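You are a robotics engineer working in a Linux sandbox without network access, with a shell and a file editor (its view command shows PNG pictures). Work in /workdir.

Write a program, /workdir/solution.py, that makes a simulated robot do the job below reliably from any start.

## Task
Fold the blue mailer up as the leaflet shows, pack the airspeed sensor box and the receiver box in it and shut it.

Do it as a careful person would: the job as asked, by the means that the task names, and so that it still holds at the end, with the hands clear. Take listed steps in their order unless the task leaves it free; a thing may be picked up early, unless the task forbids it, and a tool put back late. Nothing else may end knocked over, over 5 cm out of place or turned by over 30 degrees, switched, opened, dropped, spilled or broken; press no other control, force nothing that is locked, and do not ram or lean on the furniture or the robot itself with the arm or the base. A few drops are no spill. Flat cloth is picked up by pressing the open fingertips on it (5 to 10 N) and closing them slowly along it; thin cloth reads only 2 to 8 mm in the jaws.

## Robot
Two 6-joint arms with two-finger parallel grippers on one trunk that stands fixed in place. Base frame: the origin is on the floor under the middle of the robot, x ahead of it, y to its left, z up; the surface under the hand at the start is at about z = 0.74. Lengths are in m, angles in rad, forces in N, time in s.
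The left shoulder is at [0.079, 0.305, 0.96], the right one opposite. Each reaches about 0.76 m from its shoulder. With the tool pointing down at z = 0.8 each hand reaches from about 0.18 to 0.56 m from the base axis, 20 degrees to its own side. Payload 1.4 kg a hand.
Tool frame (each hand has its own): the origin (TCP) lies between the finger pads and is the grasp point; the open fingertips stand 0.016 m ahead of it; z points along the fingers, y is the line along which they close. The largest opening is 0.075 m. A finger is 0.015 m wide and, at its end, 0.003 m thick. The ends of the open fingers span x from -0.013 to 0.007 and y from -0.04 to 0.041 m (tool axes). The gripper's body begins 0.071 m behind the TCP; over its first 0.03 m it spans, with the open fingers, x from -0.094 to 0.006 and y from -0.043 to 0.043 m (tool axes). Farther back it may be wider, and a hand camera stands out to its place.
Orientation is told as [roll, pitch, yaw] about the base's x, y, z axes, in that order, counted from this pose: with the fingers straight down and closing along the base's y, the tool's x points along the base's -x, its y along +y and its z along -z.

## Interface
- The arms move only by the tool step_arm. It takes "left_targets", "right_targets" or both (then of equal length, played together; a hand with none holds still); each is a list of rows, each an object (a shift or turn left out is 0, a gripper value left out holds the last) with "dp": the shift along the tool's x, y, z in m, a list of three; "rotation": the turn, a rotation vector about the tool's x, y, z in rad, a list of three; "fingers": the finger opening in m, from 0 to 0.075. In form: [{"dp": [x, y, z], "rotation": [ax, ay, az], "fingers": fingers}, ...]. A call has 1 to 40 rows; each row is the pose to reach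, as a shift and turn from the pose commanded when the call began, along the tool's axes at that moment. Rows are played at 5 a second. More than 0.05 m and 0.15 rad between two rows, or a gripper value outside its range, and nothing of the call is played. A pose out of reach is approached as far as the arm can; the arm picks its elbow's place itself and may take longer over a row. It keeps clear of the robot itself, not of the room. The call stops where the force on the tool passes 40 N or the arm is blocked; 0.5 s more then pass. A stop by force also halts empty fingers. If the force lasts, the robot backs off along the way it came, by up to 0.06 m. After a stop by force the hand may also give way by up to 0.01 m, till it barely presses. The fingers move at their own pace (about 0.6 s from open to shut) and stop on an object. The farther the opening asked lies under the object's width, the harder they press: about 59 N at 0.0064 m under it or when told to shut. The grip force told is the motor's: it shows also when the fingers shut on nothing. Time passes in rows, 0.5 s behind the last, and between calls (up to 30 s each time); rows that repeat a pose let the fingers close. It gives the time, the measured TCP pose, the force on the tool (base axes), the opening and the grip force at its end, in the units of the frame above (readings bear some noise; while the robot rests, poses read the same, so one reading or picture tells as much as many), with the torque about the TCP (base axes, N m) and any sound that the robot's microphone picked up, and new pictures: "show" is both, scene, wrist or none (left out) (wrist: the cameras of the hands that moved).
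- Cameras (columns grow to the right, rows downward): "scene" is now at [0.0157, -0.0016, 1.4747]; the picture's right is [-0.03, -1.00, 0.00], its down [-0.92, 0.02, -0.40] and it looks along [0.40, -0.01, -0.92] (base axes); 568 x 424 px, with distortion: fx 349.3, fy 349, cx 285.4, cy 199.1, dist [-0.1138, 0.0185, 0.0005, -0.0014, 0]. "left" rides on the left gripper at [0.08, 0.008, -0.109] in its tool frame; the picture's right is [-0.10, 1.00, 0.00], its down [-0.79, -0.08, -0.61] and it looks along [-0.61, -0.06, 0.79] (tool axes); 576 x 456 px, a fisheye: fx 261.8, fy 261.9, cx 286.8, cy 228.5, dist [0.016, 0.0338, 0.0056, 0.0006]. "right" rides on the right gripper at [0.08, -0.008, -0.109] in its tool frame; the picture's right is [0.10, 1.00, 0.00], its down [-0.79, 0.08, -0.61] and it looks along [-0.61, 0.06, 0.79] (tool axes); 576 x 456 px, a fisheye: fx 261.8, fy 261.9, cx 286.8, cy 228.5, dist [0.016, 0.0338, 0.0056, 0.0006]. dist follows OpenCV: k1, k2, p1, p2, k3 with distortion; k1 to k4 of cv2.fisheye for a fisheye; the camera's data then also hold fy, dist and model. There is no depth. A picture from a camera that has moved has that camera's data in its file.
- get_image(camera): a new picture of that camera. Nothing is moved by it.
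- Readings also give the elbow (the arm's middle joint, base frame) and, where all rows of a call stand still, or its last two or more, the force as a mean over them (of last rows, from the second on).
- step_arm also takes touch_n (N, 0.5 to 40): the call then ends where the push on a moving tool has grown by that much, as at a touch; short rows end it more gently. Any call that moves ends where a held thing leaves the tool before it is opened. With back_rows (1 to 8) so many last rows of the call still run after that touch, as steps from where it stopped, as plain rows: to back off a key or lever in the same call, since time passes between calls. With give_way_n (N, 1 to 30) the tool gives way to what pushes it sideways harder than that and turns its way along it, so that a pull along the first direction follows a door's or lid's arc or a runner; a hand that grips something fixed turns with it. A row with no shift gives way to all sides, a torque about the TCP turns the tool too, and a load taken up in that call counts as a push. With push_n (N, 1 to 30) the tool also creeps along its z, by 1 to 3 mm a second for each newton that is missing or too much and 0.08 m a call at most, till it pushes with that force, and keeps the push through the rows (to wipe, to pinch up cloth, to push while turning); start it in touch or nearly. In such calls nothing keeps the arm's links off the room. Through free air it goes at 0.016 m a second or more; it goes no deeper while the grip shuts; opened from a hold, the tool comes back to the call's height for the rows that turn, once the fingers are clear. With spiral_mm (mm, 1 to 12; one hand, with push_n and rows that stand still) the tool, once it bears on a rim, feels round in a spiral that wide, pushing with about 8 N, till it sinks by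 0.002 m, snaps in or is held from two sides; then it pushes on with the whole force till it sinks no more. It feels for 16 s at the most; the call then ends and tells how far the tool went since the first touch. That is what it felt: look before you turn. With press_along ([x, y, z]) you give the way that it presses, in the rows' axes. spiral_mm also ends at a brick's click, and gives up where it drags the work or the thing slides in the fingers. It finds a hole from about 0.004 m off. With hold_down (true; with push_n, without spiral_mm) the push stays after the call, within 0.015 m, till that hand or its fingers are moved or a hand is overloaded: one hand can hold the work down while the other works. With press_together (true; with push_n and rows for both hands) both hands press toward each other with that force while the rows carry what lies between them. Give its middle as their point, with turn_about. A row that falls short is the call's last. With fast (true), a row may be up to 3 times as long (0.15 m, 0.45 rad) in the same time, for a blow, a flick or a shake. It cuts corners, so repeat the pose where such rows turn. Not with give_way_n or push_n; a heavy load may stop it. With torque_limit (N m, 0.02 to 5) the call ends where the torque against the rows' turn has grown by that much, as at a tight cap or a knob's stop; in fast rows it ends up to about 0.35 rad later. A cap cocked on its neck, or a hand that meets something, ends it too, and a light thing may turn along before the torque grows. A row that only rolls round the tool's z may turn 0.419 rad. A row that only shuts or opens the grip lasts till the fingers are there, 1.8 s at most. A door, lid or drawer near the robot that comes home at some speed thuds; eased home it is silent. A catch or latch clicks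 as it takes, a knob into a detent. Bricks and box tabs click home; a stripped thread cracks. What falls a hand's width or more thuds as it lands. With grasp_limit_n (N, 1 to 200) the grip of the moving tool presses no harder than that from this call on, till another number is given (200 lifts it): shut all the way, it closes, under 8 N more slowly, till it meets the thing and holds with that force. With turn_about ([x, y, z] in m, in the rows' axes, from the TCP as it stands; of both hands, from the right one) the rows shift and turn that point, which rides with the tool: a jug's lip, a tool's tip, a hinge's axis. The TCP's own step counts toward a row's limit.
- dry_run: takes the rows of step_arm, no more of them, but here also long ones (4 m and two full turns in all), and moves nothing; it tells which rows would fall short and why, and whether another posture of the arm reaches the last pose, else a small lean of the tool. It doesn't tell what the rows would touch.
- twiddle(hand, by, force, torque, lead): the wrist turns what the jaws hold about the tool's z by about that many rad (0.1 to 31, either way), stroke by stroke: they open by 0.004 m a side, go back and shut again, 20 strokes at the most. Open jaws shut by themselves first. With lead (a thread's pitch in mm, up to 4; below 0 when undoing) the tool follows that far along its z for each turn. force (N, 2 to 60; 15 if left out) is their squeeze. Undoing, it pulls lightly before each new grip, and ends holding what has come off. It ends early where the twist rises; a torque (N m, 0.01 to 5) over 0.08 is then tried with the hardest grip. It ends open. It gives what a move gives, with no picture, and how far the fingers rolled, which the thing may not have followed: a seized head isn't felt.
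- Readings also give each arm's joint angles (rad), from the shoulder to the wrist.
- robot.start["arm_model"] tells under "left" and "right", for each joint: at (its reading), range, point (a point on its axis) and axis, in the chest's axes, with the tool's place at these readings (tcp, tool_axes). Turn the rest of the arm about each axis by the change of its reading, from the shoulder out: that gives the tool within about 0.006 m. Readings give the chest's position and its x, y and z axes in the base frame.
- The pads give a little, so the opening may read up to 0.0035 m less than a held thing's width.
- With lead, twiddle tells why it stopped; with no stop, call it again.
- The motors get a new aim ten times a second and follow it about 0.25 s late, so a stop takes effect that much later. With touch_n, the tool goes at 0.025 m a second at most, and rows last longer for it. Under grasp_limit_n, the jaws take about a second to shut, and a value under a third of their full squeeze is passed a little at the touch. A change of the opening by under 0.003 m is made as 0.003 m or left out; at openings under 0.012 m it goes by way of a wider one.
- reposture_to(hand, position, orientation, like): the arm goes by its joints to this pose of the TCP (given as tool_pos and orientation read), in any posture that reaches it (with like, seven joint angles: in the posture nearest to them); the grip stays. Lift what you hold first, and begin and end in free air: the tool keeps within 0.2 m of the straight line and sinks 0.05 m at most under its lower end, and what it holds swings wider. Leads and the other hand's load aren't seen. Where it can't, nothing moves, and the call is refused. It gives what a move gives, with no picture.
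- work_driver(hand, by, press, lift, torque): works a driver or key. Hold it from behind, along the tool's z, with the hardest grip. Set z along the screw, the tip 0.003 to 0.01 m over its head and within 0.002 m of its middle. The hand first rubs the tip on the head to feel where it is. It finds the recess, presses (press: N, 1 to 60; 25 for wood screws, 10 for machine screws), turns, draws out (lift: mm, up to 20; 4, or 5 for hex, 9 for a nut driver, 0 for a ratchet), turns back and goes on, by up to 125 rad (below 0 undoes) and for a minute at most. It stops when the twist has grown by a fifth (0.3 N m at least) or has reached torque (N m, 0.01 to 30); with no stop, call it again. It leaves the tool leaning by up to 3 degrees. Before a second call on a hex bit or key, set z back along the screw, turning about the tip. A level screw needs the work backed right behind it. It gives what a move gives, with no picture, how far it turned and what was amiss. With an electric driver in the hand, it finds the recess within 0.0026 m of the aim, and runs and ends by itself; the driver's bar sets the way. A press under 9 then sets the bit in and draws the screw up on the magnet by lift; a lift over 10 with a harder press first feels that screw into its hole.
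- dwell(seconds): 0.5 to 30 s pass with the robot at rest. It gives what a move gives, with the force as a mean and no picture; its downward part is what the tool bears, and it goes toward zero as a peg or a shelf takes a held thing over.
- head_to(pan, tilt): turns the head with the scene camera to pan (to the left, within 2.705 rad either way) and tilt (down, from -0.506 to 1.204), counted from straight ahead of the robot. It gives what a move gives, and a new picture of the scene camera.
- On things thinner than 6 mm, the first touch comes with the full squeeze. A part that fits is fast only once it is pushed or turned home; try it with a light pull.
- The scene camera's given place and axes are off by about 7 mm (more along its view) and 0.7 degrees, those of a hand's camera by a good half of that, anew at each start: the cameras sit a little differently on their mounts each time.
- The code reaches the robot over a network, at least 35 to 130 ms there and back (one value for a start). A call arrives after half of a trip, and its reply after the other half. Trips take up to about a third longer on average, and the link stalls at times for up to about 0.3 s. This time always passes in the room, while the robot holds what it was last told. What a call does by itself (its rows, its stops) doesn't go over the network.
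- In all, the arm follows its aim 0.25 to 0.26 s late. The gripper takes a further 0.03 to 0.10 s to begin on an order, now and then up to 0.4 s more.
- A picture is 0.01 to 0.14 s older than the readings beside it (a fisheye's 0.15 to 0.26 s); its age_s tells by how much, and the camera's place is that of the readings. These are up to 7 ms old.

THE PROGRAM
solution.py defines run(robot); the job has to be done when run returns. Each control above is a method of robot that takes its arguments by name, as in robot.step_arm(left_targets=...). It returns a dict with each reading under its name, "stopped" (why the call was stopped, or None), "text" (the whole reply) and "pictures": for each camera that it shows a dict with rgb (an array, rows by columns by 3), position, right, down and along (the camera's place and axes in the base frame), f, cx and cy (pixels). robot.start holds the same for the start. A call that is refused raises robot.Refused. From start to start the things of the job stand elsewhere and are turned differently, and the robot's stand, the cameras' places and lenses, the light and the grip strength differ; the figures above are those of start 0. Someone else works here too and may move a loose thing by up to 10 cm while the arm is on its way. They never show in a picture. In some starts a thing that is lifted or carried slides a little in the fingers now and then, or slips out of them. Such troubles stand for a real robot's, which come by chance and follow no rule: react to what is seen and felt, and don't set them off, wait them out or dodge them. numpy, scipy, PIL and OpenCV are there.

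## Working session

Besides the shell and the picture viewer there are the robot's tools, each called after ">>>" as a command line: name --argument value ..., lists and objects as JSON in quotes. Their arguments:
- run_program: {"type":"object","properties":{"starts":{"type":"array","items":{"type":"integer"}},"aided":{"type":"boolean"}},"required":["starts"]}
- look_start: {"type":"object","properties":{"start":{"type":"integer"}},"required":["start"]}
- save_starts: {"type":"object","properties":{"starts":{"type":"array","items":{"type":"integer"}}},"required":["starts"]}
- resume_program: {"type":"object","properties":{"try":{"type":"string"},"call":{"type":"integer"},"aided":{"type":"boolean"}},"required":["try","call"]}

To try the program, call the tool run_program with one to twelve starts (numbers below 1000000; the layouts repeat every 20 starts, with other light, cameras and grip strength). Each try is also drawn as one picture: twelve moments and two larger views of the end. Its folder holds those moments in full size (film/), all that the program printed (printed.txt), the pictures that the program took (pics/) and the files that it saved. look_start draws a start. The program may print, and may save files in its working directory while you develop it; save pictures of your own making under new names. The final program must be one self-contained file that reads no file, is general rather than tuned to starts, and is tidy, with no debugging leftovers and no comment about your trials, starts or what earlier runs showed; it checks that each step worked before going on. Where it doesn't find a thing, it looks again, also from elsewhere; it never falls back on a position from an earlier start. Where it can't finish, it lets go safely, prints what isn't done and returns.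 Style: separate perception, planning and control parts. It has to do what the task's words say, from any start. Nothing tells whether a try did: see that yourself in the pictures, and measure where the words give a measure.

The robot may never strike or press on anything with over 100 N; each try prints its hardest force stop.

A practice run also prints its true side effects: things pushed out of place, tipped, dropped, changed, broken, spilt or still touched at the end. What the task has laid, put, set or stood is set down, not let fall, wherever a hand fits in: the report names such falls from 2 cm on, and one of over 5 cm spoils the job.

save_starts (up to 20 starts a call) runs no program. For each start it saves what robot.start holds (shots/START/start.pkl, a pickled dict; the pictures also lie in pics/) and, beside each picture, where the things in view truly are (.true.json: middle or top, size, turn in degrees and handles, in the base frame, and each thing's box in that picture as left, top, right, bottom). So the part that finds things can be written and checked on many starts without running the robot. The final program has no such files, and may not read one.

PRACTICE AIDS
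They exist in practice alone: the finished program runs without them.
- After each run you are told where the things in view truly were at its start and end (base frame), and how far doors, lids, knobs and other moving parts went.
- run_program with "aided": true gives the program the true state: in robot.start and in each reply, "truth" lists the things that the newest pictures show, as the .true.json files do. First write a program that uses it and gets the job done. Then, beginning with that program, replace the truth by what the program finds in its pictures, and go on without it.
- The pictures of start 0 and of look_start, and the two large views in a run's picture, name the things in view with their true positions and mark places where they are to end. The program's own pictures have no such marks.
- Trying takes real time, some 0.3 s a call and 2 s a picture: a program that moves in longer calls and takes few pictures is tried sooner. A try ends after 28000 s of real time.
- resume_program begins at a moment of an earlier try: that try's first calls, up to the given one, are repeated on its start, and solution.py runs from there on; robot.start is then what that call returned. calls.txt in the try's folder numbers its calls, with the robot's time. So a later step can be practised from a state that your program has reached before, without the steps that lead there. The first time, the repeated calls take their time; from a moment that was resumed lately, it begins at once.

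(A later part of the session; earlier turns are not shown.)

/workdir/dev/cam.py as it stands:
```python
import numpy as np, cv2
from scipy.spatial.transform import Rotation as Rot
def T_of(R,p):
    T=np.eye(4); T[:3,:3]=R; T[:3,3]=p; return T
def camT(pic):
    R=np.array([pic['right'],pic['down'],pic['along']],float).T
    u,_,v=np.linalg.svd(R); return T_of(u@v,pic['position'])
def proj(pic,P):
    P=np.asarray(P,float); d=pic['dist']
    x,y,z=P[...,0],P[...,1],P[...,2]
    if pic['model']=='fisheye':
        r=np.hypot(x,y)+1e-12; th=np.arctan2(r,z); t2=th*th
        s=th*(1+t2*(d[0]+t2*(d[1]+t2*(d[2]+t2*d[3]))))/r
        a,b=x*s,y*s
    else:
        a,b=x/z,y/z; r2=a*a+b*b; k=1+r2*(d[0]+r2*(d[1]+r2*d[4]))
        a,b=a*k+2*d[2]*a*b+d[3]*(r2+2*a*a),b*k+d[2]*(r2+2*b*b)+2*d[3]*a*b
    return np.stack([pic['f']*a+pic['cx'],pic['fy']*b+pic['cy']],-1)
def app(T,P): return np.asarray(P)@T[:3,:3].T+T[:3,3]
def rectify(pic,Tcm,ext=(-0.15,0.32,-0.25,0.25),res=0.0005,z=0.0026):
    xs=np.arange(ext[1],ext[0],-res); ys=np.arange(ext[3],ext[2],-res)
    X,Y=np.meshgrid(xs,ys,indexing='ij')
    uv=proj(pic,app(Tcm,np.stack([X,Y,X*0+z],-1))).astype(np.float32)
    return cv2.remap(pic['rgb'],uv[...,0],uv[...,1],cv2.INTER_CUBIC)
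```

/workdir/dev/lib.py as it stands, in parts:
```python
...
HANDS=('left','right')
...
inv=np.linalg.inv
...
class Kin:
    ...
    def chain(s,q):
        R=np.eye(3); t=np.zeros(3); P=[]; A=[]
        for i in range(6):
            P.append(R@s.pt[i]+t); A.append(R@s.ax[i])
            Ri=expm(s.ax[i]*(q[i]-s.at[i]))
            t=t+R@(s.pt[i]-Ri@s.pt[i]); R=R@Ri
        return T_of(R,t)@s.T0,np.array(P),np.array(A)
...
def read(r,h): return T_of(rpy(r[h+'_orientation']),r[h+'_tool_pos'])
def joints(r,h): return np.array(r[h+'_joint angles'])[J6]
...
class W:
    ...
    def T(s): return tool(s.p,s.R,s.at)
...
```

```bash
cd /workdir
cat > dev/tips.py <<'EOF'
from lib import *
rows=[]
for h in HANDS:
    ims=[]
    for i in range(20):
        p=pickle.load(open(f'shots/{i}/start.pkl','rb'))['pictures'][h]
        ims.append(np.hstack([p['rgb'][175:255,180:230],p['rgb'][175:255,335:385]]))
    rows+= [np.hstack(ims[:10]),np.hstack(ims[10:])]
    s=pickle.load(open(f'shots/0/start.pkl','rb'))
    for i in range(3):
        s=pickle.load(open(f'shots/{i}/start.pkl','rb')); p=s['pictures'][h]; C=inv(read(s,h))@camT(p); print(h,C[:3].round(4).tolist(),proj(p,app(inv(C),[[0.003,-0.0375,0.016],[0.003,0.0375,0.016]])).round(1).tolist())
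im=np.vstack(rows); im=(255*(im/255.)**0.6).astype(np.uint8)
cv2.imwrite('tmp/a.png',cv2.resize(im[...,::-1],None,fx=1.8,fy=1.8,interpolation=cv2.INTER_CUBIC))
EOF
python3 dev/tips.py
```

```text
left [[-0.0964, -0.7872, -0.6091, 0.0803], [0.9953, -0.0764, -0.0589, 0.0078], [-0.0002, -0.6119, 0.7909, -0.1085]] [[221.7, 207.9], [352.5, 197.1]]
left [[-0.0971, -0.7875, -0.6086, 0.0799], [0.9953, -0.0777, -0.0583, 0.0079], [-0.0013, -0.6114, 0.7913, -0.109]] [[221.4, 207.2], [352.1, 196.2]]
left [[-0.0968, -0.7867, -0.6097, 0.0797], [0.9953, -0.0767, -0.0591, 0.0075], [-0.0003, -0.6126, 0.7904, -0.1089]] [[222.1, 206.5], [352.9, 195.7]]
right [[0.0977, -0.787, -0.6091, 0.0801], [0.9952, 0.0774, 0.0596, -0.0076], [0.0003, -0.6121, 0.7908, -0.1102]] [[221.3, 195.2], [351.0, 206.1]]
right [[0.0972, -0.7874, -0.6087, 0.0799], [0.9953, 0.0764, 0.0601, -0.0076], [-0.0008, -0.6117, 0.7911, -0.1103]] [[221.1, 195.0], [350.8, 205.8]]
right [[0.0983, -0.7857, -0.6108, 0.08], [0.9952, 0.0784, 0.0594, -0.0078], [0.0012, -0.6137, 0.7896, -0.1101]] [[221.7, 194.5], [351.4, 205.5]]
```

View /workdir/tmp/a.png

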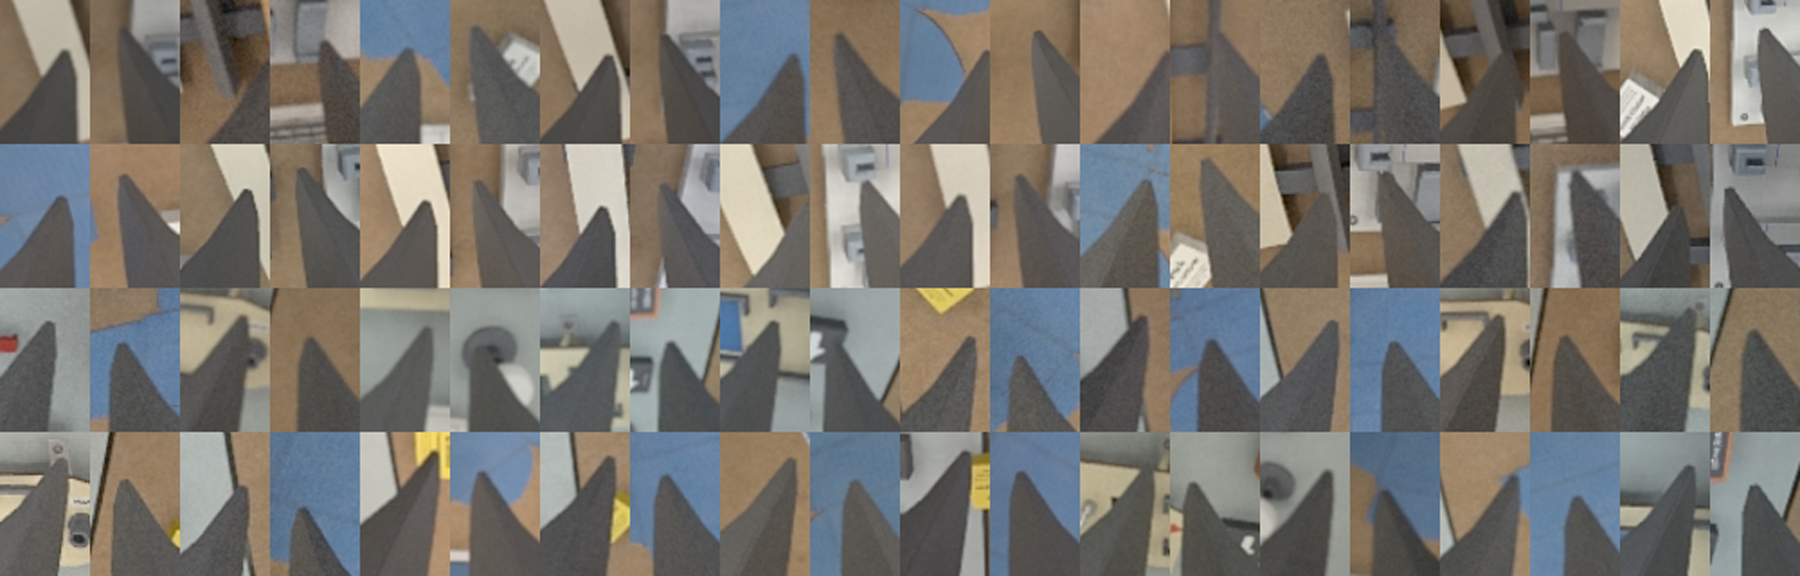

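```bash
cd /workdir; ls; ls dev runs; wc -l dev/*.py; cat solution.py
```

```text
dev
pics
runs
shots
solution.py
start0
tmp
dev:
__pycache__
cam.py
gripview.py
kcal.py
lib.py
outl.py
stiff.py
tips.py

runs:
002_start1
003_start0
004_start9
005_start9
006_start9
007_start9
008_start9
009_start9
010_start9
011_start9
012_start9
013_start9
014_start9
015_start9
016_start9
   24 dev/cam.py
   20 dev/gripview.py
   30 dev/kcal.py
  157 dev/lib.py
   47 dev/outl.py
   25 dev/stiff.py
   13 dev/tips.py
  316 total
import sys; sys.path.insert(0,'/workdir/dev')
from lib import *
def run(robot):
    g=FRig(robot,DQ9,CM9,M9)
    RL=Rz(-40)@Rx(-20)@R0
    g.do(left=[W([0,0.075,0.04],RL,f=0)]); g.do(left=[W([0,0.075,0.008],RL),W([0,0.075,0.003],RL,(0,0,-14))],ds=0.01); g.rep('hold','left')
    A=(0,-0.0375,0.012); R=Rx(12)@R0
    g.do(right=[W([0,-0.24,0.04],R,at=A,f=0.075)],show='both')
    g.do(right=[W([0,-0.233,0.004],R,at=A),W([0,-0.233,0,],R,(0,0,-1),A),W([0,-0.222,0],R,(0,4,-1),A),W([0,-0.222,0.012],R,(0,4,0),A)],ds=0.008); g.rep(0)
    R=Rx(48)@R0
    g.do(right=[W([0,-0.24,0.012],R,at=A)]); g.rep('off')
    g.do(right=[W([0,-0.233,0.004],R,at=A),W([0,-0.233,0,],R,(0,0,-1),A),W([0,-0.216,0],R,(0,2,-1),A),W([0,-0.2,0.02],R,(0,1,0),A),W([0,-0.17,0.025],R,(0,1,0),A)],ds=0.008); g.rep(0)
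    g.do(right=[W([0,-0.15,0.035],R,(0,2,0),A),W([0,-0.125,0.05],R,(0,2,0),A)],ds=0.01); g.rep(1)
    g.do(right=[W([0,-0.18,0.02],R,at=A),W([0,-0.245,0.015],R,at=A)],ds=0.01); g.rep('   free')
    R=Rx(45)@R0; g.do(right=[W([0,-0.245,0.015],R,f=0)],hold=4);g.do(right=[W([0,-0.2,0.012],R)])
    def arc(a,F=1.5):
        c,s=cs(a); return W([0,-0.093-0.05*c-0.003*s,0.05*s-0.003*c+0.001],Rx(45-max(a-60,0)*0.3)@R0,(0,F*s,F*c))
    for top,wait in ((60,0),(90,0),(90,0),(90,20),(120,0),(150,0),(150,0),(175,0),(175,20)):
        g.do(right=[arc(a) for a in range(30,top+1,15)]+[arc(top)],ds=0.015,hold=2,show='scene' if top==175 else 'none'); g.rep(f'at {top}')
        if wait: g.rep('  w',r=robot.dwell(seconds=wait))
        g.do(right=[arc(a,0) for a in range(top,44,-15)]+[W([0,-0.2,0.015],R),W([0,-0.235,0.015],R)],ds=0.02,hold=3); g.rep('    free')
        g.do(right=[W([0,-0.2,0.012],R)])
    g.rep('w',r=robot.dwell(seconds=30))
    g.save()
```

```bash
cd /workdir; cat dev/lib.py dev/cam.py dev/outl.py
```

```text
import numpy as np, cv2, pickle, time
from scipy.spatial.transform import Rotation as Rot
from cam import *
np.set_printoptions(precision=4,suppress=True,linewidth=200)
R0=np.diag([-1.,1,-1])
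HANDS=('left','right')
def rpy(o): return Rot.from_euler('xyz',o).as_matrix()@R0
def expm(v): return cv2.Rodrigues(np.asarray(v,float))[0]
def logm(R): return Rot.from_matrix(R).as_rotvec()
def Rx(a): return expm([np.radians(a),0,0])
def Ry(a): return expm([0,np.radians(a),0])
def Rz(a): return expm([0,0,np.radians(a)])
inv=np.linalg.inv
J6=[0,1,3,4,5,6]
class Kin:
    def __init__(s,start,h):
        m=start['arm_model'][h]
        C=T_of(np.array(start['chest axes']).T,start['chest position'])
        s.at=np.array(m['at'])[J6]; s.pt=app(C,np.array(m['point'])[J6]); ax=np.array(m['axis'])[J6]@C[:3,:3].T
        s.ax=ax/np.linalg.norm(ax,axis=1)[:,None]
        s.lo,s.hi=np.array(m['range'])[J6].T
        u,_,v=np.linalg.svd(np.array(m['tool_axes']).T)
        s.T0=C@T_of(u@v,m['tcp'])
    def chain(s,q):
        R=np.eye(3); t=np.zeros(3); P=[]; A=[]
        for i in range(6):
            P.append(R@s.pt[i]+t); A.append(R@s.ax[i])
            Ri=expm(s.ax[i]*(q[i]-s.at[i]))
            t=t+R@(s.pt[i]-Ri@s.pt[i]); R=R@Ri
        return T_of(R,t)@s.T0,np.array(P),np.array(A)
    def fk(s,q): return s.chain(q)[0]
    def jac(s,q):
        T,P,A=s.chain(q); return T,np.vstack([np.cross(A,T[:3,3]-P).T,A.T])
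    def ik(s,T,q,n=40):
        q=np.array(q,float)
        for _ in range(n):
            F,J=s.jac(q); e=np.r_[T[:3,3]-F[:3,3],logm(T[:3,:3]@F[:3,:3].T)]
            if np.abs(e).max()<1e-5: break
            d=np.linalg.solve(J.T@J+1e-5*np.eye(6),J.T@e); q+=d*min(1,0.4/np.abs(d).max())
        return q,np.abs(e).max()
    def margin(s,q): return np.minimum(q-s.lo,s.hi-q).min()
def read(r,h): return T_of(rpy(r[h+'_orientation']),r[h+'_tool_pos'])
def joints(r,h): return np.array(r[h+'_joint angles'])[J6]
def lerp(A,B,t): return T_of(A[:3,:3]@expm(logm(A[:3,:3].T@B[:3,:3])*t),A[:3,3]+(B[:3,3]-A[:3,3])*t)
def line(A,B,ds=0.03,da=0.12):
    n=int(max(np.linalg.norm(B[:3,3]-A[:3,3])/ds,np.linalg.norm(logm(A[:3,:3].T@B[:3,:3]))/da))+1
    return [lerp(A,B,k/n) for k in range(1,n+1)]
class Rig:
    def __init__(s,robot):
        s.robot=robot; s.r=robot.start; s.log=[]
        s.kin={h:Kin(s.r,h) for h in HANDS}
        s.cmd={h:read(s.r,h) for h in HANDS}
    def play(s,paths,fingers={},hold=1,show='none',tag='',**kw):
        n=max(len(p) for p in paths.values())+hold
        paths={h:list(p)+[p[-1]]*(n-len(p)) for h,p in paths.items()}
        for a in range(0,n,40):
            args={}
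            for h,p in paths.items():
                C=inv(s.cmd[h]); rows=[]
                for i,T in enumerate(p[a:a+40]):
                    D=C@T; row=dict(dp=D[:3,3].tolist(),rotation=logm(D[:3,:3]).tolist())
                    if h in fingers:
                        f=fingers[h]; row['fingers']=float(f if np.isscalar(f) else f[min(a+i,len(f)-1)])
                    rows.append(row)
                args[h+'_targets']=rows; s.cmd[h]=p[a:a+40][-1]
            s.r=r=s.robot.step_arm(**args,show=show if a+40>=n else 'none',**kw)
            s.log.append(dict(r,cmd=dict(s.cmd),tag=tag))
            odd=[l for l in r['text'].split('\n') if 'reach' in l or 'sound' in l or 'stop' in l.lower() or 'heard' in l]
            if odd or r['stopped']:
                print('!!',len(s.log),tag,r['stopped'],odd)
                if r['stopped'] or any('reach' in l for l in odd):
                    for h in paths: s.cmd[h]=read(r,h)
                    break
        return r
    def go(s,h,T,f=None,ds=0.03,da=0.12,**kw):
        return s.play({h:line(s.cmd[h],T,ds,da)},{} if f is None else {h:f},**kw)
    def gojoint(s,h,T,f=None,**kw):
        k=s.kin[h]; q0,_=k.ik(s.cmd[h],joints(s.r,h)); q1,e=k.ik(T,q0)
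        if e>1e-3 or k.margin(q1)<0.03: print('unreach',h,q1); return None
        n=int(np.abs(q1-q0).max()/0.1)+1
        while True:
            P=[k.fk(q0+(q1-q0)*i/n) for i in range(n+1)]
            if all(np.linalg.norm(b[:3,3]-a[:3,3])<0.045 and np.linalg.norm(logm(a[:3,:3].T@b[:3,:3]))<0.14 for a,b in zip(P,P[1:])): break
            n+=1
        return s.play({h:P[1:]},{} if f is None else {h:f},**kw)
    def pic(s,c):
        r=s.robot.get_image(camera=c); r={**s.r,**r}; s.log.append(dict(r,cmd=dict(s.cmd),tag='pic')); return r
    def save(s): pickle.dump((s.robot.start,s.log),open('log.pkl','wb'))
def truth(r,name):
    for t in r.get('truth',[]):
        if t['name']==name: return t
def mailer_T(r):
    t=truth(r,'blue mailer'); return T_of(Rz(t['yaw']+90),[*t['centre'][:2],0.74])
def angles(r):
    return ' '.join(''.join(w[0] for w in t['name'].split()[2:]).upper()+'=%.0f'%t['now'] for t in sorted(r.get('truth',[]),key=lambda t:t['name']) if 'now' in t and 'mailer' in t['name'] and abs(t['now'])>=0.5)
class CRig(Rig):
    """Works in true mailer coordinates with given calibration."""
    def __init__(s,robot,dq,cm,M):
        super().__init__(robot); s.dq={h:np.radians(dq[h]) for h in HANDS}; s.M=M; s.cm=cm
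        s.goal={h:s.true(h) for h in HANDS}; s.q={h:joints(s.r,h)+s.dq[h] for h in HANDS}
    def true(s,h,r=None):
        r=r or s.r; k=s.kin[h]; q,_=k.ik(read(r,h),joints(r,h),3); return inv(s.M)@k.fk(q+s.dq[h])
    def tip(s,h): return app(s.true(h),[0,0,0.016])
    def run(s,paths,fingers={},**kw):
        out={}
        for h,P in paths.items():
            k=s.kin[h]; out[h]=[]
            for T in P:
                q,e=k.ik(s.M@T,s.q[h]); s.q[h]=q
                if e>1e-3 or k.margin(q-s.dq[h])<0.01: raise RuntimeError(f'unreachable {h} {q} {T[:3,3]}')
                out[h].append(k.fk(q-s.dq[h]))
            s.goal[h]=P[-1]
        return s.play(out,fingers,**kw)
    def via(s,h,Ts,f=None,ds=0.03,da=0.12,**kw):
        P=[];A=s.goal[h]
        for T in Ts: P+=line(A,T,ds,da); A=T
        return s.run({h:P},{} if f is None else {h:f},**kw)
def tool(tip,R,at=(0,0,0.016)): return T_of(R,np.array(tip)-R@np.array(at))
DQ9=dict(left=[-1.07,1.11,-0.48,1.7,0.88,-1.41],right=[1.66,-0.39,1.49,-3.17,0.75,-1.73])
CM9=dict(left=[-3.29,1.2,4.28,0.15,-0.08,0.17],right=[-1.28,2.85,2.76,-0.39,-0.25,-0.17])
M9=T_of(Rz(22),[0.315,-0.036,0.74])@T_of(Rz(0.88),[0.0023,0.0026,0])
KP=np.array([80,80,80,12,12,10.])
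class W:
    """Waypoint: point `at` of the tool at `p`, attitude R, exerting force F there, opening f."""
    def __init__(s,p,R,F=(0,0,0),at=(0,0,0.012),f=None):
        s.p=np.array(p,float); s.R=R; s.F=np.array(F,float); s.at=np.array(at,float); s.f=f
    @property
    def T(s): return tool(s.p,s.R,s.at)
    def mix(a,b,t):
        pa=app(a.T,b.at)
        return W(pa+(b.p-pa)*t,a.R@expm(logm(a.R.T@b.R)*t),a.F+(b.F-a.F)*t,b.at,b.f if a.f is None or b.f is None else a.f+(b.f-a.f)*t)
class FRig(CRig):
    def __init__(s,*a):
        super().__init__(*a); s.w={h:W(s.goal[h][:3,3],s.goal[h][:3,:3],at=(0,0,0),f=min(max(s.r[h+'_gripper_width'],0),0.075)) for h in HANDS}
    def expand(s,h,ws,ds,da,df=3):
        P=[];a=s.w[h]
        for b in ws:
            if b.f is None: b.f=a.f
            n=int(max(np.linalg.norm(b.p-app(a.T,b.at))/ds,np.linalg.norm(b.T[:3,3]-a.T[:3,3])/0.035,np.linalg.norm(logm(a.R.T@b.R))/da,np.linalg.norm(b.F-a.F)/df))+1
            P+=[a.mix(b,k/n) for k in range(1,n+1)]; a=b
        return P
    def do(s,ds=0.03,da=0.11,**kw):
        out={};fs={}
        for h in HANDS:
            if h not in kw: continue
            P=s.expand(h,kw.pop(h),ds,da); k=s.kin[h]; out[h]=[]; fs[h]=[w.f for w in P]; q=s.q[h]
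            for w in P:
                q,e=k.ik(s.M@w.T,q); T,J=k.jac(q); F=s.M[:3,:3]@w.F
                qc=q-s.dq[h]+J.T@np.r_[F,np.cross(T[:3,:3]@w.at,F)]/KP
                if e>1e-3 or k.margin(qc)<0.01: raise RuntimeError(f'unreachable {h} {q} {w.p}')
                out[h].append(k.fk(qc))
            s.w[h]=P[-1]; s.q[h]=q
        return s.play(out,fs,**kw)
    def rep(s,t,h='right',r=None):
        r=r or s.r; m=truth(r,'blue mailer')
        print(t,(app(s.true(h),s.w[h].at)*1e3).round(0),r[h+'_ft_force'],angles(r),(('tilt',m['tilt']) if m['tilt'] else '') if m else '')
def cs(a): return np.cos(np.radians(a)),np.sin(np.radians(a))
import numpy as np, cv2
from scipy.spatial.transform import Rotation as Rot
def T_of(R,p):
    T=np.eye(4); T[:3,:3]=R; T[:3,3]=p; return T
def camT(pic):
    R=np.array([pic['right'],pic['down'],pic['along']],float).T
    u,_,v=np.linalg.svd(R); return T_of(u@v,pic['position'])
def proj(pic,P):
    P=np.asarray(P,float); d=pic['dist']
    x,y,z=P[...,0],P[...,1],P[...,2]
    if pic['model']=='fisheye':
        r=np.hypot(x,y)+1e-12; th=np.arctan2(r,z); t2=th*th
        s=th*(1+t2*(d[0]+t2*(d[1]+t2*(d[2]+t2*d[3]))))/r
        a,b=x*s,y*s
    else:
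        a,b=x/z,y/z; r2=a*a+b*b; k=1+r2*(d[0]+r2*(d[1]+r2*d[4]))
        a,b=a*k+2*d[2]*a*b+d[3]*(r2+2*a*a),b*k+d[2]*(r2+2*b*b)+2*d[3]*a*b
    return np.stack([pic['f']*a+pic['cx'],pic['fy']*b+pic['cy']],-1)
def app(T,P): return np.asarray(P)@T[:3,:3].T+T[:3,3]
def rectify(pic,Tcm,ext=(-0.15,0.32,-0.25,0.25),res=0.0005,z=0.0026):
    xs=np.arange(ext[1],ext[0],-res); ys=np.arange(ext[3],ext[2],-res)
    X,Y=np.meshgrid(xs,ys,indexing='ij')
    uv=proj(pic,app(Tcm,np.stack([X,Y,X*0+z],-1))).astype(np.float32)
    return cv2.remap(pic['rgb'],uv[...,0],uv[...,1],cv2.INTER_CUBIC)
from lib import *
from scipy.optimize import least_squares
from scipy.ndimage import map_coordinates as mc, gaussian_filter as gf
half=np.array([(-109.5,0),(-112.4,7),(-119.5,10),(-119.5,90),(-117.2,90.1),(-115.6,119),(-101.2,141.6),(-61,141.6),(-57.2,141.7),(-57.2,156.2),(-53.4,156.3),(-53.4,163),(-50.6,223.6),(50.6,223.6),(53.4,163),(53.4,156.3),(57.2,156.2),(57.2,141.7),(61,141.6),(101.2,141.6),(115.6,119),(117,92),(120.4,88),(126.8,101),(135,111.5),(144,120),(156,129),(168.8,136),(204,136),(223,84),(229,82),(230,77.6),(268,77.6),(278,75),(285.3,67.6),(288,57.6),(288,0)])/1000
def full(half): return np.vstack([half,half[-2:0:-1]*[1,-1]])
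def samples(poly,ds=0.004):
    P=[];N=[]
    for a,b in zip(poly,np.roll(poly,-1,0)):
        L=np.linalg.norm(b-a); n=int(L/ds)
        if n<1: continue
        t=(np.arange(n)+.5)/n; P.append(a+t[:,None]*(b-a)); N.append(np.tile([-(b-a)[1]/L,(b-a)[0]/L],(n,1)))
    return np.vstack(P),np.vstack(N)
def feat(rgb):
    f=gf(rgb.astype(np.float32),(0.7,0.7,0)); return (f[...,2]-f[...,0])/(f[...,2]+f[...,0]+10)
def upd(T,x): return T_of(expm(x[3:6]),x[:3])@T
def fit(pic,Tcm,poly,ranges=(45,30,20,10,5,3,3),th=0.0026):
    F=feat(pic['rgb']); P2,N2=samples(poly); T=Tcm
    for rg in ranges:
        c=inv(T)[:3,3]; facing=((c[:2]-P2)*N2).sum(1)>0
        P=np.c_[P2,np.where(facing,0,th)]; Tn=np.c_[N2[:,1],-N2[:,0],N2[:,0]*0]
        uv=proj(pic,app(T,P)); t=proj(pic,app(T,P+Tn*1e-3))-uv; n=np.c_[-t[:,1],t[:,0]]; n/=np.linalg.norm(n,axis=1)[:,None]
        n*=np.sign(((proj(pic,app(T,P+np.c_[N2,N2[:,0]*0]*1e-3))-uv)*n).sum(1))[:,None]
        s=np.arange(-rg-3,rg+3.1,0.5); Q=uv[:,None]+s[None,:,None]*n[:,None]
        V=mc(F,[Q[...,1],Q[...,0]],order=1,cval=0)
        cr=(V[:,6:-7]>0)&(V[:,7:-6]<=0)&(V[:,1:-12]>0.15)&(V[:,12:-1]<-0.12)
        d=np.where(cr,np.abs(s[6:-7]),1e9); k=d.argmin(1); ok=d.min(1)<1e8; k+=6; i=np.arange(len(k))
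        off=s[k]+0.5*V[i,k]/(V[i,k]-V[i,k+1]+1e-9); tg=(uv+off[:,None]*n)[ok]
        if ok.sum()<20: return T,0,9,None
        res=lambda x:np.r_[((proj(pic,app(upd(T,x),P[ok]))-tg)*n[ok]).sum(1),x[:3]*(300 if rg>10 else 10),x[3:]*(30 if rg>10 else 1)]
        sol=least_squares(res,np.zeros(6),loss='cauchy',f_scale=max(0.7,rg/5)); T=upd(T,sol.x)
    return T,ok.sum(),np.median(np.abs(sol.fun[:-6])),(P[ok],tg)
if __name__=='__main__':
    st,L=pickle.load(open('runs/004_start9/log.pkl','rb')); M=mailer_T(st)
    acc=[];out=[]
    for r in L:
        for h,p in r['pictures'].items():
            T0=inv(camT(p))@M; T,n,e,_=fit(p,T0,full(half)); D=M@inv(T)
            print(h,n,round(e,2),(D-camT(p))[:3,3],np.degrees(logm(camT(p)[:3,:3].T@D[:3,:3])).round(1))
            out.append((h,r,T,n,e))
            if n>90 and e<1.3:
                im=rectify(p,T,ext=(-0.14,0.31,-0.24,0.24),res=0.0004).astype(np.float32); ok=np.abs(feat(im))>0.1
                ok=cv2.morphologyEx(ok.astype(np.uint8),cv2.MORPH_CLOSE,np.ones((21,21)))>0
                im[~ok]=np.nan; acc.append(im.astype(np.float16)); acc.append(im[:,::-1].astype(np.float16))
    S=np.zeros(acc[0].shape);C=np.zeros(acc[0].shape)
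    for a in acc: S+=np.nan_to_num(a);C+=~np.isnan(a)
    m=(S/np.maximum(C,1)*1.6).clip(0,255).astype(np.uint8); cv2.imwrite('tmp/mean.png',m[...,::-1])
    pickle.dump([(h,joints(r,h),camT(r['pictures'][h]),read(r,h),T,n,e) for h,r,T,n,e in out],open('tmp/cal9.pkl','wb'))
```

View /workdir/start0/pics/000_scene.png

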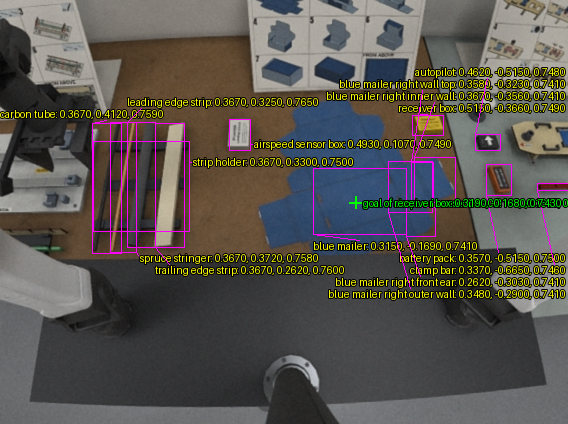

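```bash
cd /workdir; python -c "
import pickle,sys,json
sys.path.insert(0,'dev')
from lib import *
st=pickle.load(open('shots/9/start.pkl','rb'))
print(st.keys())
k=Kin(st,'right'); print(k.lo,k.hi)
q=np.array([0,0.3,1.8,1.0,1.57,0]); T,P,A=k.chain(joints(st,'right')); print(app(inv(T),P)); print(A@T[:3,:3]); print(np.linalg.norm(np.diff(P,axis=0),axis=1))
print(st['arm_model']['right'].keys())
st,L=pickle.load(open('runs/016_start9/log.pkl','rb'))
for t in L[0]['truth']:
    if 'mailer' in t['name'] or 'box' in t['name']: print(t)
print(L[3]['text'])
" | cut -c1-420 | head -60; ls runs/016_start9 runs/016_start9/film; tail -5 runs/016_start9/calls.txt
```

```text
dict_keys(['stopped', 'text', 'time', 'left_tool_pos', 'left_orientation', 'left_ft_force', 'left_wrist_torque', 'left_gripper_width', 'left_finger_force', 'left_joint angles', 'left_elbow', 'right_tool_pos', 'right_orientation', 'right_ft_force', 'right_wrist_torque', 'right_gripper_width', 'right_finger_force', 'right_joint angles', 'right_elbow', 'chest position', 'chest axes', 'head pan, tilt', 'pictures', 'arm_m
[-2.5831 -1.5359  0.0349 -1.5359  0.0349 -2.0595] [3.0194 2.0595 3.0543 1.5359 3.1067 2.0595]
[[ 0.1915  0.1762  0.0962]
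 [ 0.1755  0.1639  0.0554]
 [ 0.1577  0.1479 -0.2074]
 [-0.0436 -0.0006 -0.2402]
 [-0.0758 -0.0234 -0.1663]
 [-0.0441 -0.     -0.1309]]
[[ 0.0017 -0.0101 -0.9999]
 [-0.5924  0.8056 -0.0091]
 [-0.5924  0.8056 -0.0091]
 [-0.5924  0.8056 -0.0091]
 [ 0.8056  0.5924 -0.    ]
 [-0.     -0.      1.    ]]
[0.0455 0.264  0.2523 0.0838 0.053 ]
dict_keys(['at', 'range', 'point', 'axis', 'slides', 'tcp', 'tool_axes'])
{'name': 'blue mailer', 'centre': [0.315, -0.036, 0.741], 'size': [0.186, 0.113, 0.003], 'yaw': -68.0, 'tilt': 0, 'foot_top_z': [0.74, 0.743]}
{'name': 'airspeed sensor box', 'centre': [0.467, 0.218, 0.749], 'size': [0.076, 0.048, 0.019], 'yaw': -48.0, 'tilt': 0, 'foot_top_z': [0.74, 0.759]}
{'name': 'blue mailer inside', 'top': [0.319, -0.035, 0.743], 'size': [0.142, 0.086], 'yaw': -68.0}
{'name': 'receiver box', 'centre': [0.572, -0.236, 0.749], 'size': [0.064, 0.042, 0.018], 'yaw': -75.0, 'tilt': 0, 'foot_top_z': [0.74, 0.758]}
{'name': 'blue mailer left outer wall', 'centre': [0.269, 0.08, 0.741], 'moves': 'turns', 'axis': [0.93, 0.37, 0.0], 'pivot': [0.281, 0.05, 0.741], 'now': -0.0, 'shut_open': [90.0, 0.0]}
{'name': 'blue mailer left wall top', 'centre': [0.256, 0.112, 0.741], 'moves': 'turns', 'axis': [0.93, 0.37, 0.0], 'pivot': [0.257, 0.109, 0.741], 'now': 0.0, 'shut_open': [90.0, 0.0]}
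{'name': 'blue mailer left back ear', 'centre': [0.353, 0.103, 0.741], 'handles': [[0.342, 0.119, 0.741]], 'moves': 'turns', 'axis': [0.93, 0.37, 0.0], 'pivot': [0.364, 0.08, 0.741], 'now': 0.0, 'shut_open': [90.0, 0.0]}
{'name': 'blue mailer left front ear', 'centre': [0.192, 0.038, 0.741], 'handles': [[0.189, 0.058, 0.741]], 'moves': 'turns', 'axis': [0.93, 0.37, 0.0], 'pivot': [0.2, 0.014, 0.741], 'now': -0.0, 'shut_open': [90.0, 0.0]}
{'name': 'blue mailer left inner wall', 'centre': [0.243, 0.144, 0.741], 'handles': [[0.235, 0.166, 0.741]], 'moves': 'turns', 'axis': [0.93, 0.37, 0.0], 'pivot': [0.255, 0.115, 0.741], 'now': 0.0, 'shut_open': [90.0, 0.0]}
{'name': 'blue mailer back wall', 'centre': [0.397, -0.004, 0.741], 'moves': 'turns', 'axis': [0.37, -0.93, 0.0], 'pivot': [0.368, -0.015, 0.741], 'now': -0.0, 'shut_open': [90.0, 0.0]}
{'name': 'blue mailer front wall', 'centre': [0.234, -0.069, 0.741], 'moves': 'turns', 'axis': [-0.37, 0.93, 0.0], 'pivot': [0.263, -0.057, 0.741], 'now': 0.0, 'shut_open': [90.0, 0.0]}
{'name': 'blue mailer left lid wing', 'centre': [0.439, 0.126, 0.741], 'handles': [[0.441, 0.152, 0.741]], 'moves': 'turns', 'axis': [0.93, 0.37, 0.0], 'pivot': [0.445, 0.104, 0.741], 'now': 0.0, 'shut_open': [90.0, 0.0]}
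{'name': 'blue mailer lid', 'centre': [0.477, 0.028, 0.741], 'moves': 'turns', 'axis': [0.37, -0.93, 0.0], 'pivot': [0.426, 0.008, 0.741], 'now': -0.0, 'shut_open': [90.0, 0.0]}
{'name': 'blue mailer right outer wall', 'centre': [0.362, -0.152, 0.741], 'moves': 'turns', 'axis': [-0.93, -0.37, 0.0], 'pivot': [0.35, -0.123, 0.741], 'now': -0.0, 'shut_open': [90.0, 0.0]}
{'name': 'blue mailer right back ear', 'centre': [0.439, -0.111, 0.741], 'handles': [[0.442, -0.13, 0.741]], 'moves': 'turns', 'axis': [-0.93, -0.37, 0.0], 'pivot': [0.431, -0.087, 0.741], 'now': 0.0, 'shut_open': [90.0, 0.0]}
{'name': 'blue mailer right front ear', 'centre': [0.278, -0.175, 0.741], 'handles': [[0.288, -0.192, 0.741]], 'moves': 'turns', 'axis': [-0.93, -0.37, 0.0], 'pivot': [0.266, -0.153, 0.741], 'now': -0.0, 'shut_open': [90.0, 0.0]}
time: 12.8
left_tool_pos: [0.2871, 0.0333, 0.7598]
left_orientation: [-0.358, -0.018, -0.297]
left_ft_force: [0.1, 1.1, 14.8]
left_wrist_torque: [0.07, -0.01, 0.04]
left_gripper_width: 0.0
left_finger_force: 44.1
left_joint angles: [0.667, 0.635, 0.0, 1.99, 0.368, 1.244, 0.391]
left_elbow: [0.1991, 0.191, 1.173]
right_tool_pos: [0.3856, -0.2114, 0.7727]
right_orientation: [0.239, 0.04, 0.345]
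right_ft_force: [3.6, -3.2, -0.7]
right_wrist_torque: [-0.02, -0.03, 0.02]
right_gripper_width: 0.0749
right_finger_force: 0.3
right_joint angles: [0.175, 0.73, 0.0, 1.721, 0.771, 1.34, -0.175]
right_elbow: [0.253, -0.266, 1.157]
right joints allow a turn about the tool's z of: [2.269, -1.92]
chest position: [-0.0, -0.0, 0.96]
chest axes: [[1.0, 0.0, 0.0001], [0.0, 1.0, 0.0001], [-0.0001, -0.0001, 1.0]]
head pan, tilt: [-0.276, 1.061]
runs/016_start9:
calls.txt
film
film.png
log.pkl
pics
printed.txt
solution.py

runs/016_start9/film:
00_0s.png
01_10s.png
02_18s.png
03_30s.png
04_44s.png
05_51s.png
06_80s.png
07_88s.png
08_101s.png
09_116s.png
10_136s.png
11_172s.png
36 115.7 s step_arm
37 136.2 s dwell
38 140.4 s step_arm
39 141.6 s step_arm
40 172.2 s dwell
```

View /workdir/runs/016_start9/film/08_101s.png

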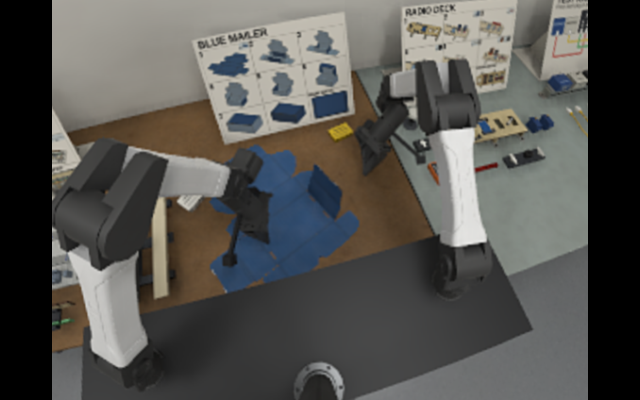

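```bash
cd /workdir; ls tmp runs/016_start9/pics; python -c "
import cv2
print(cv2.imread('runs/016_start9/film/08_101s.png').shape)"
```

```text
runs/016_start9/pics:
000_left.json
000_left.png
000_right.json
000_right.png
000_scene.json
000_scene.png
004_right.json
004_right.png
004_scene.json
004_scene.png
045_scene.json
045_scene.png
048_scene.json
048_scene.png

tmp:
a.png
b.png
cal9.pkl
m0.png
m1.png
mean.png
(400, 640, 3)
```

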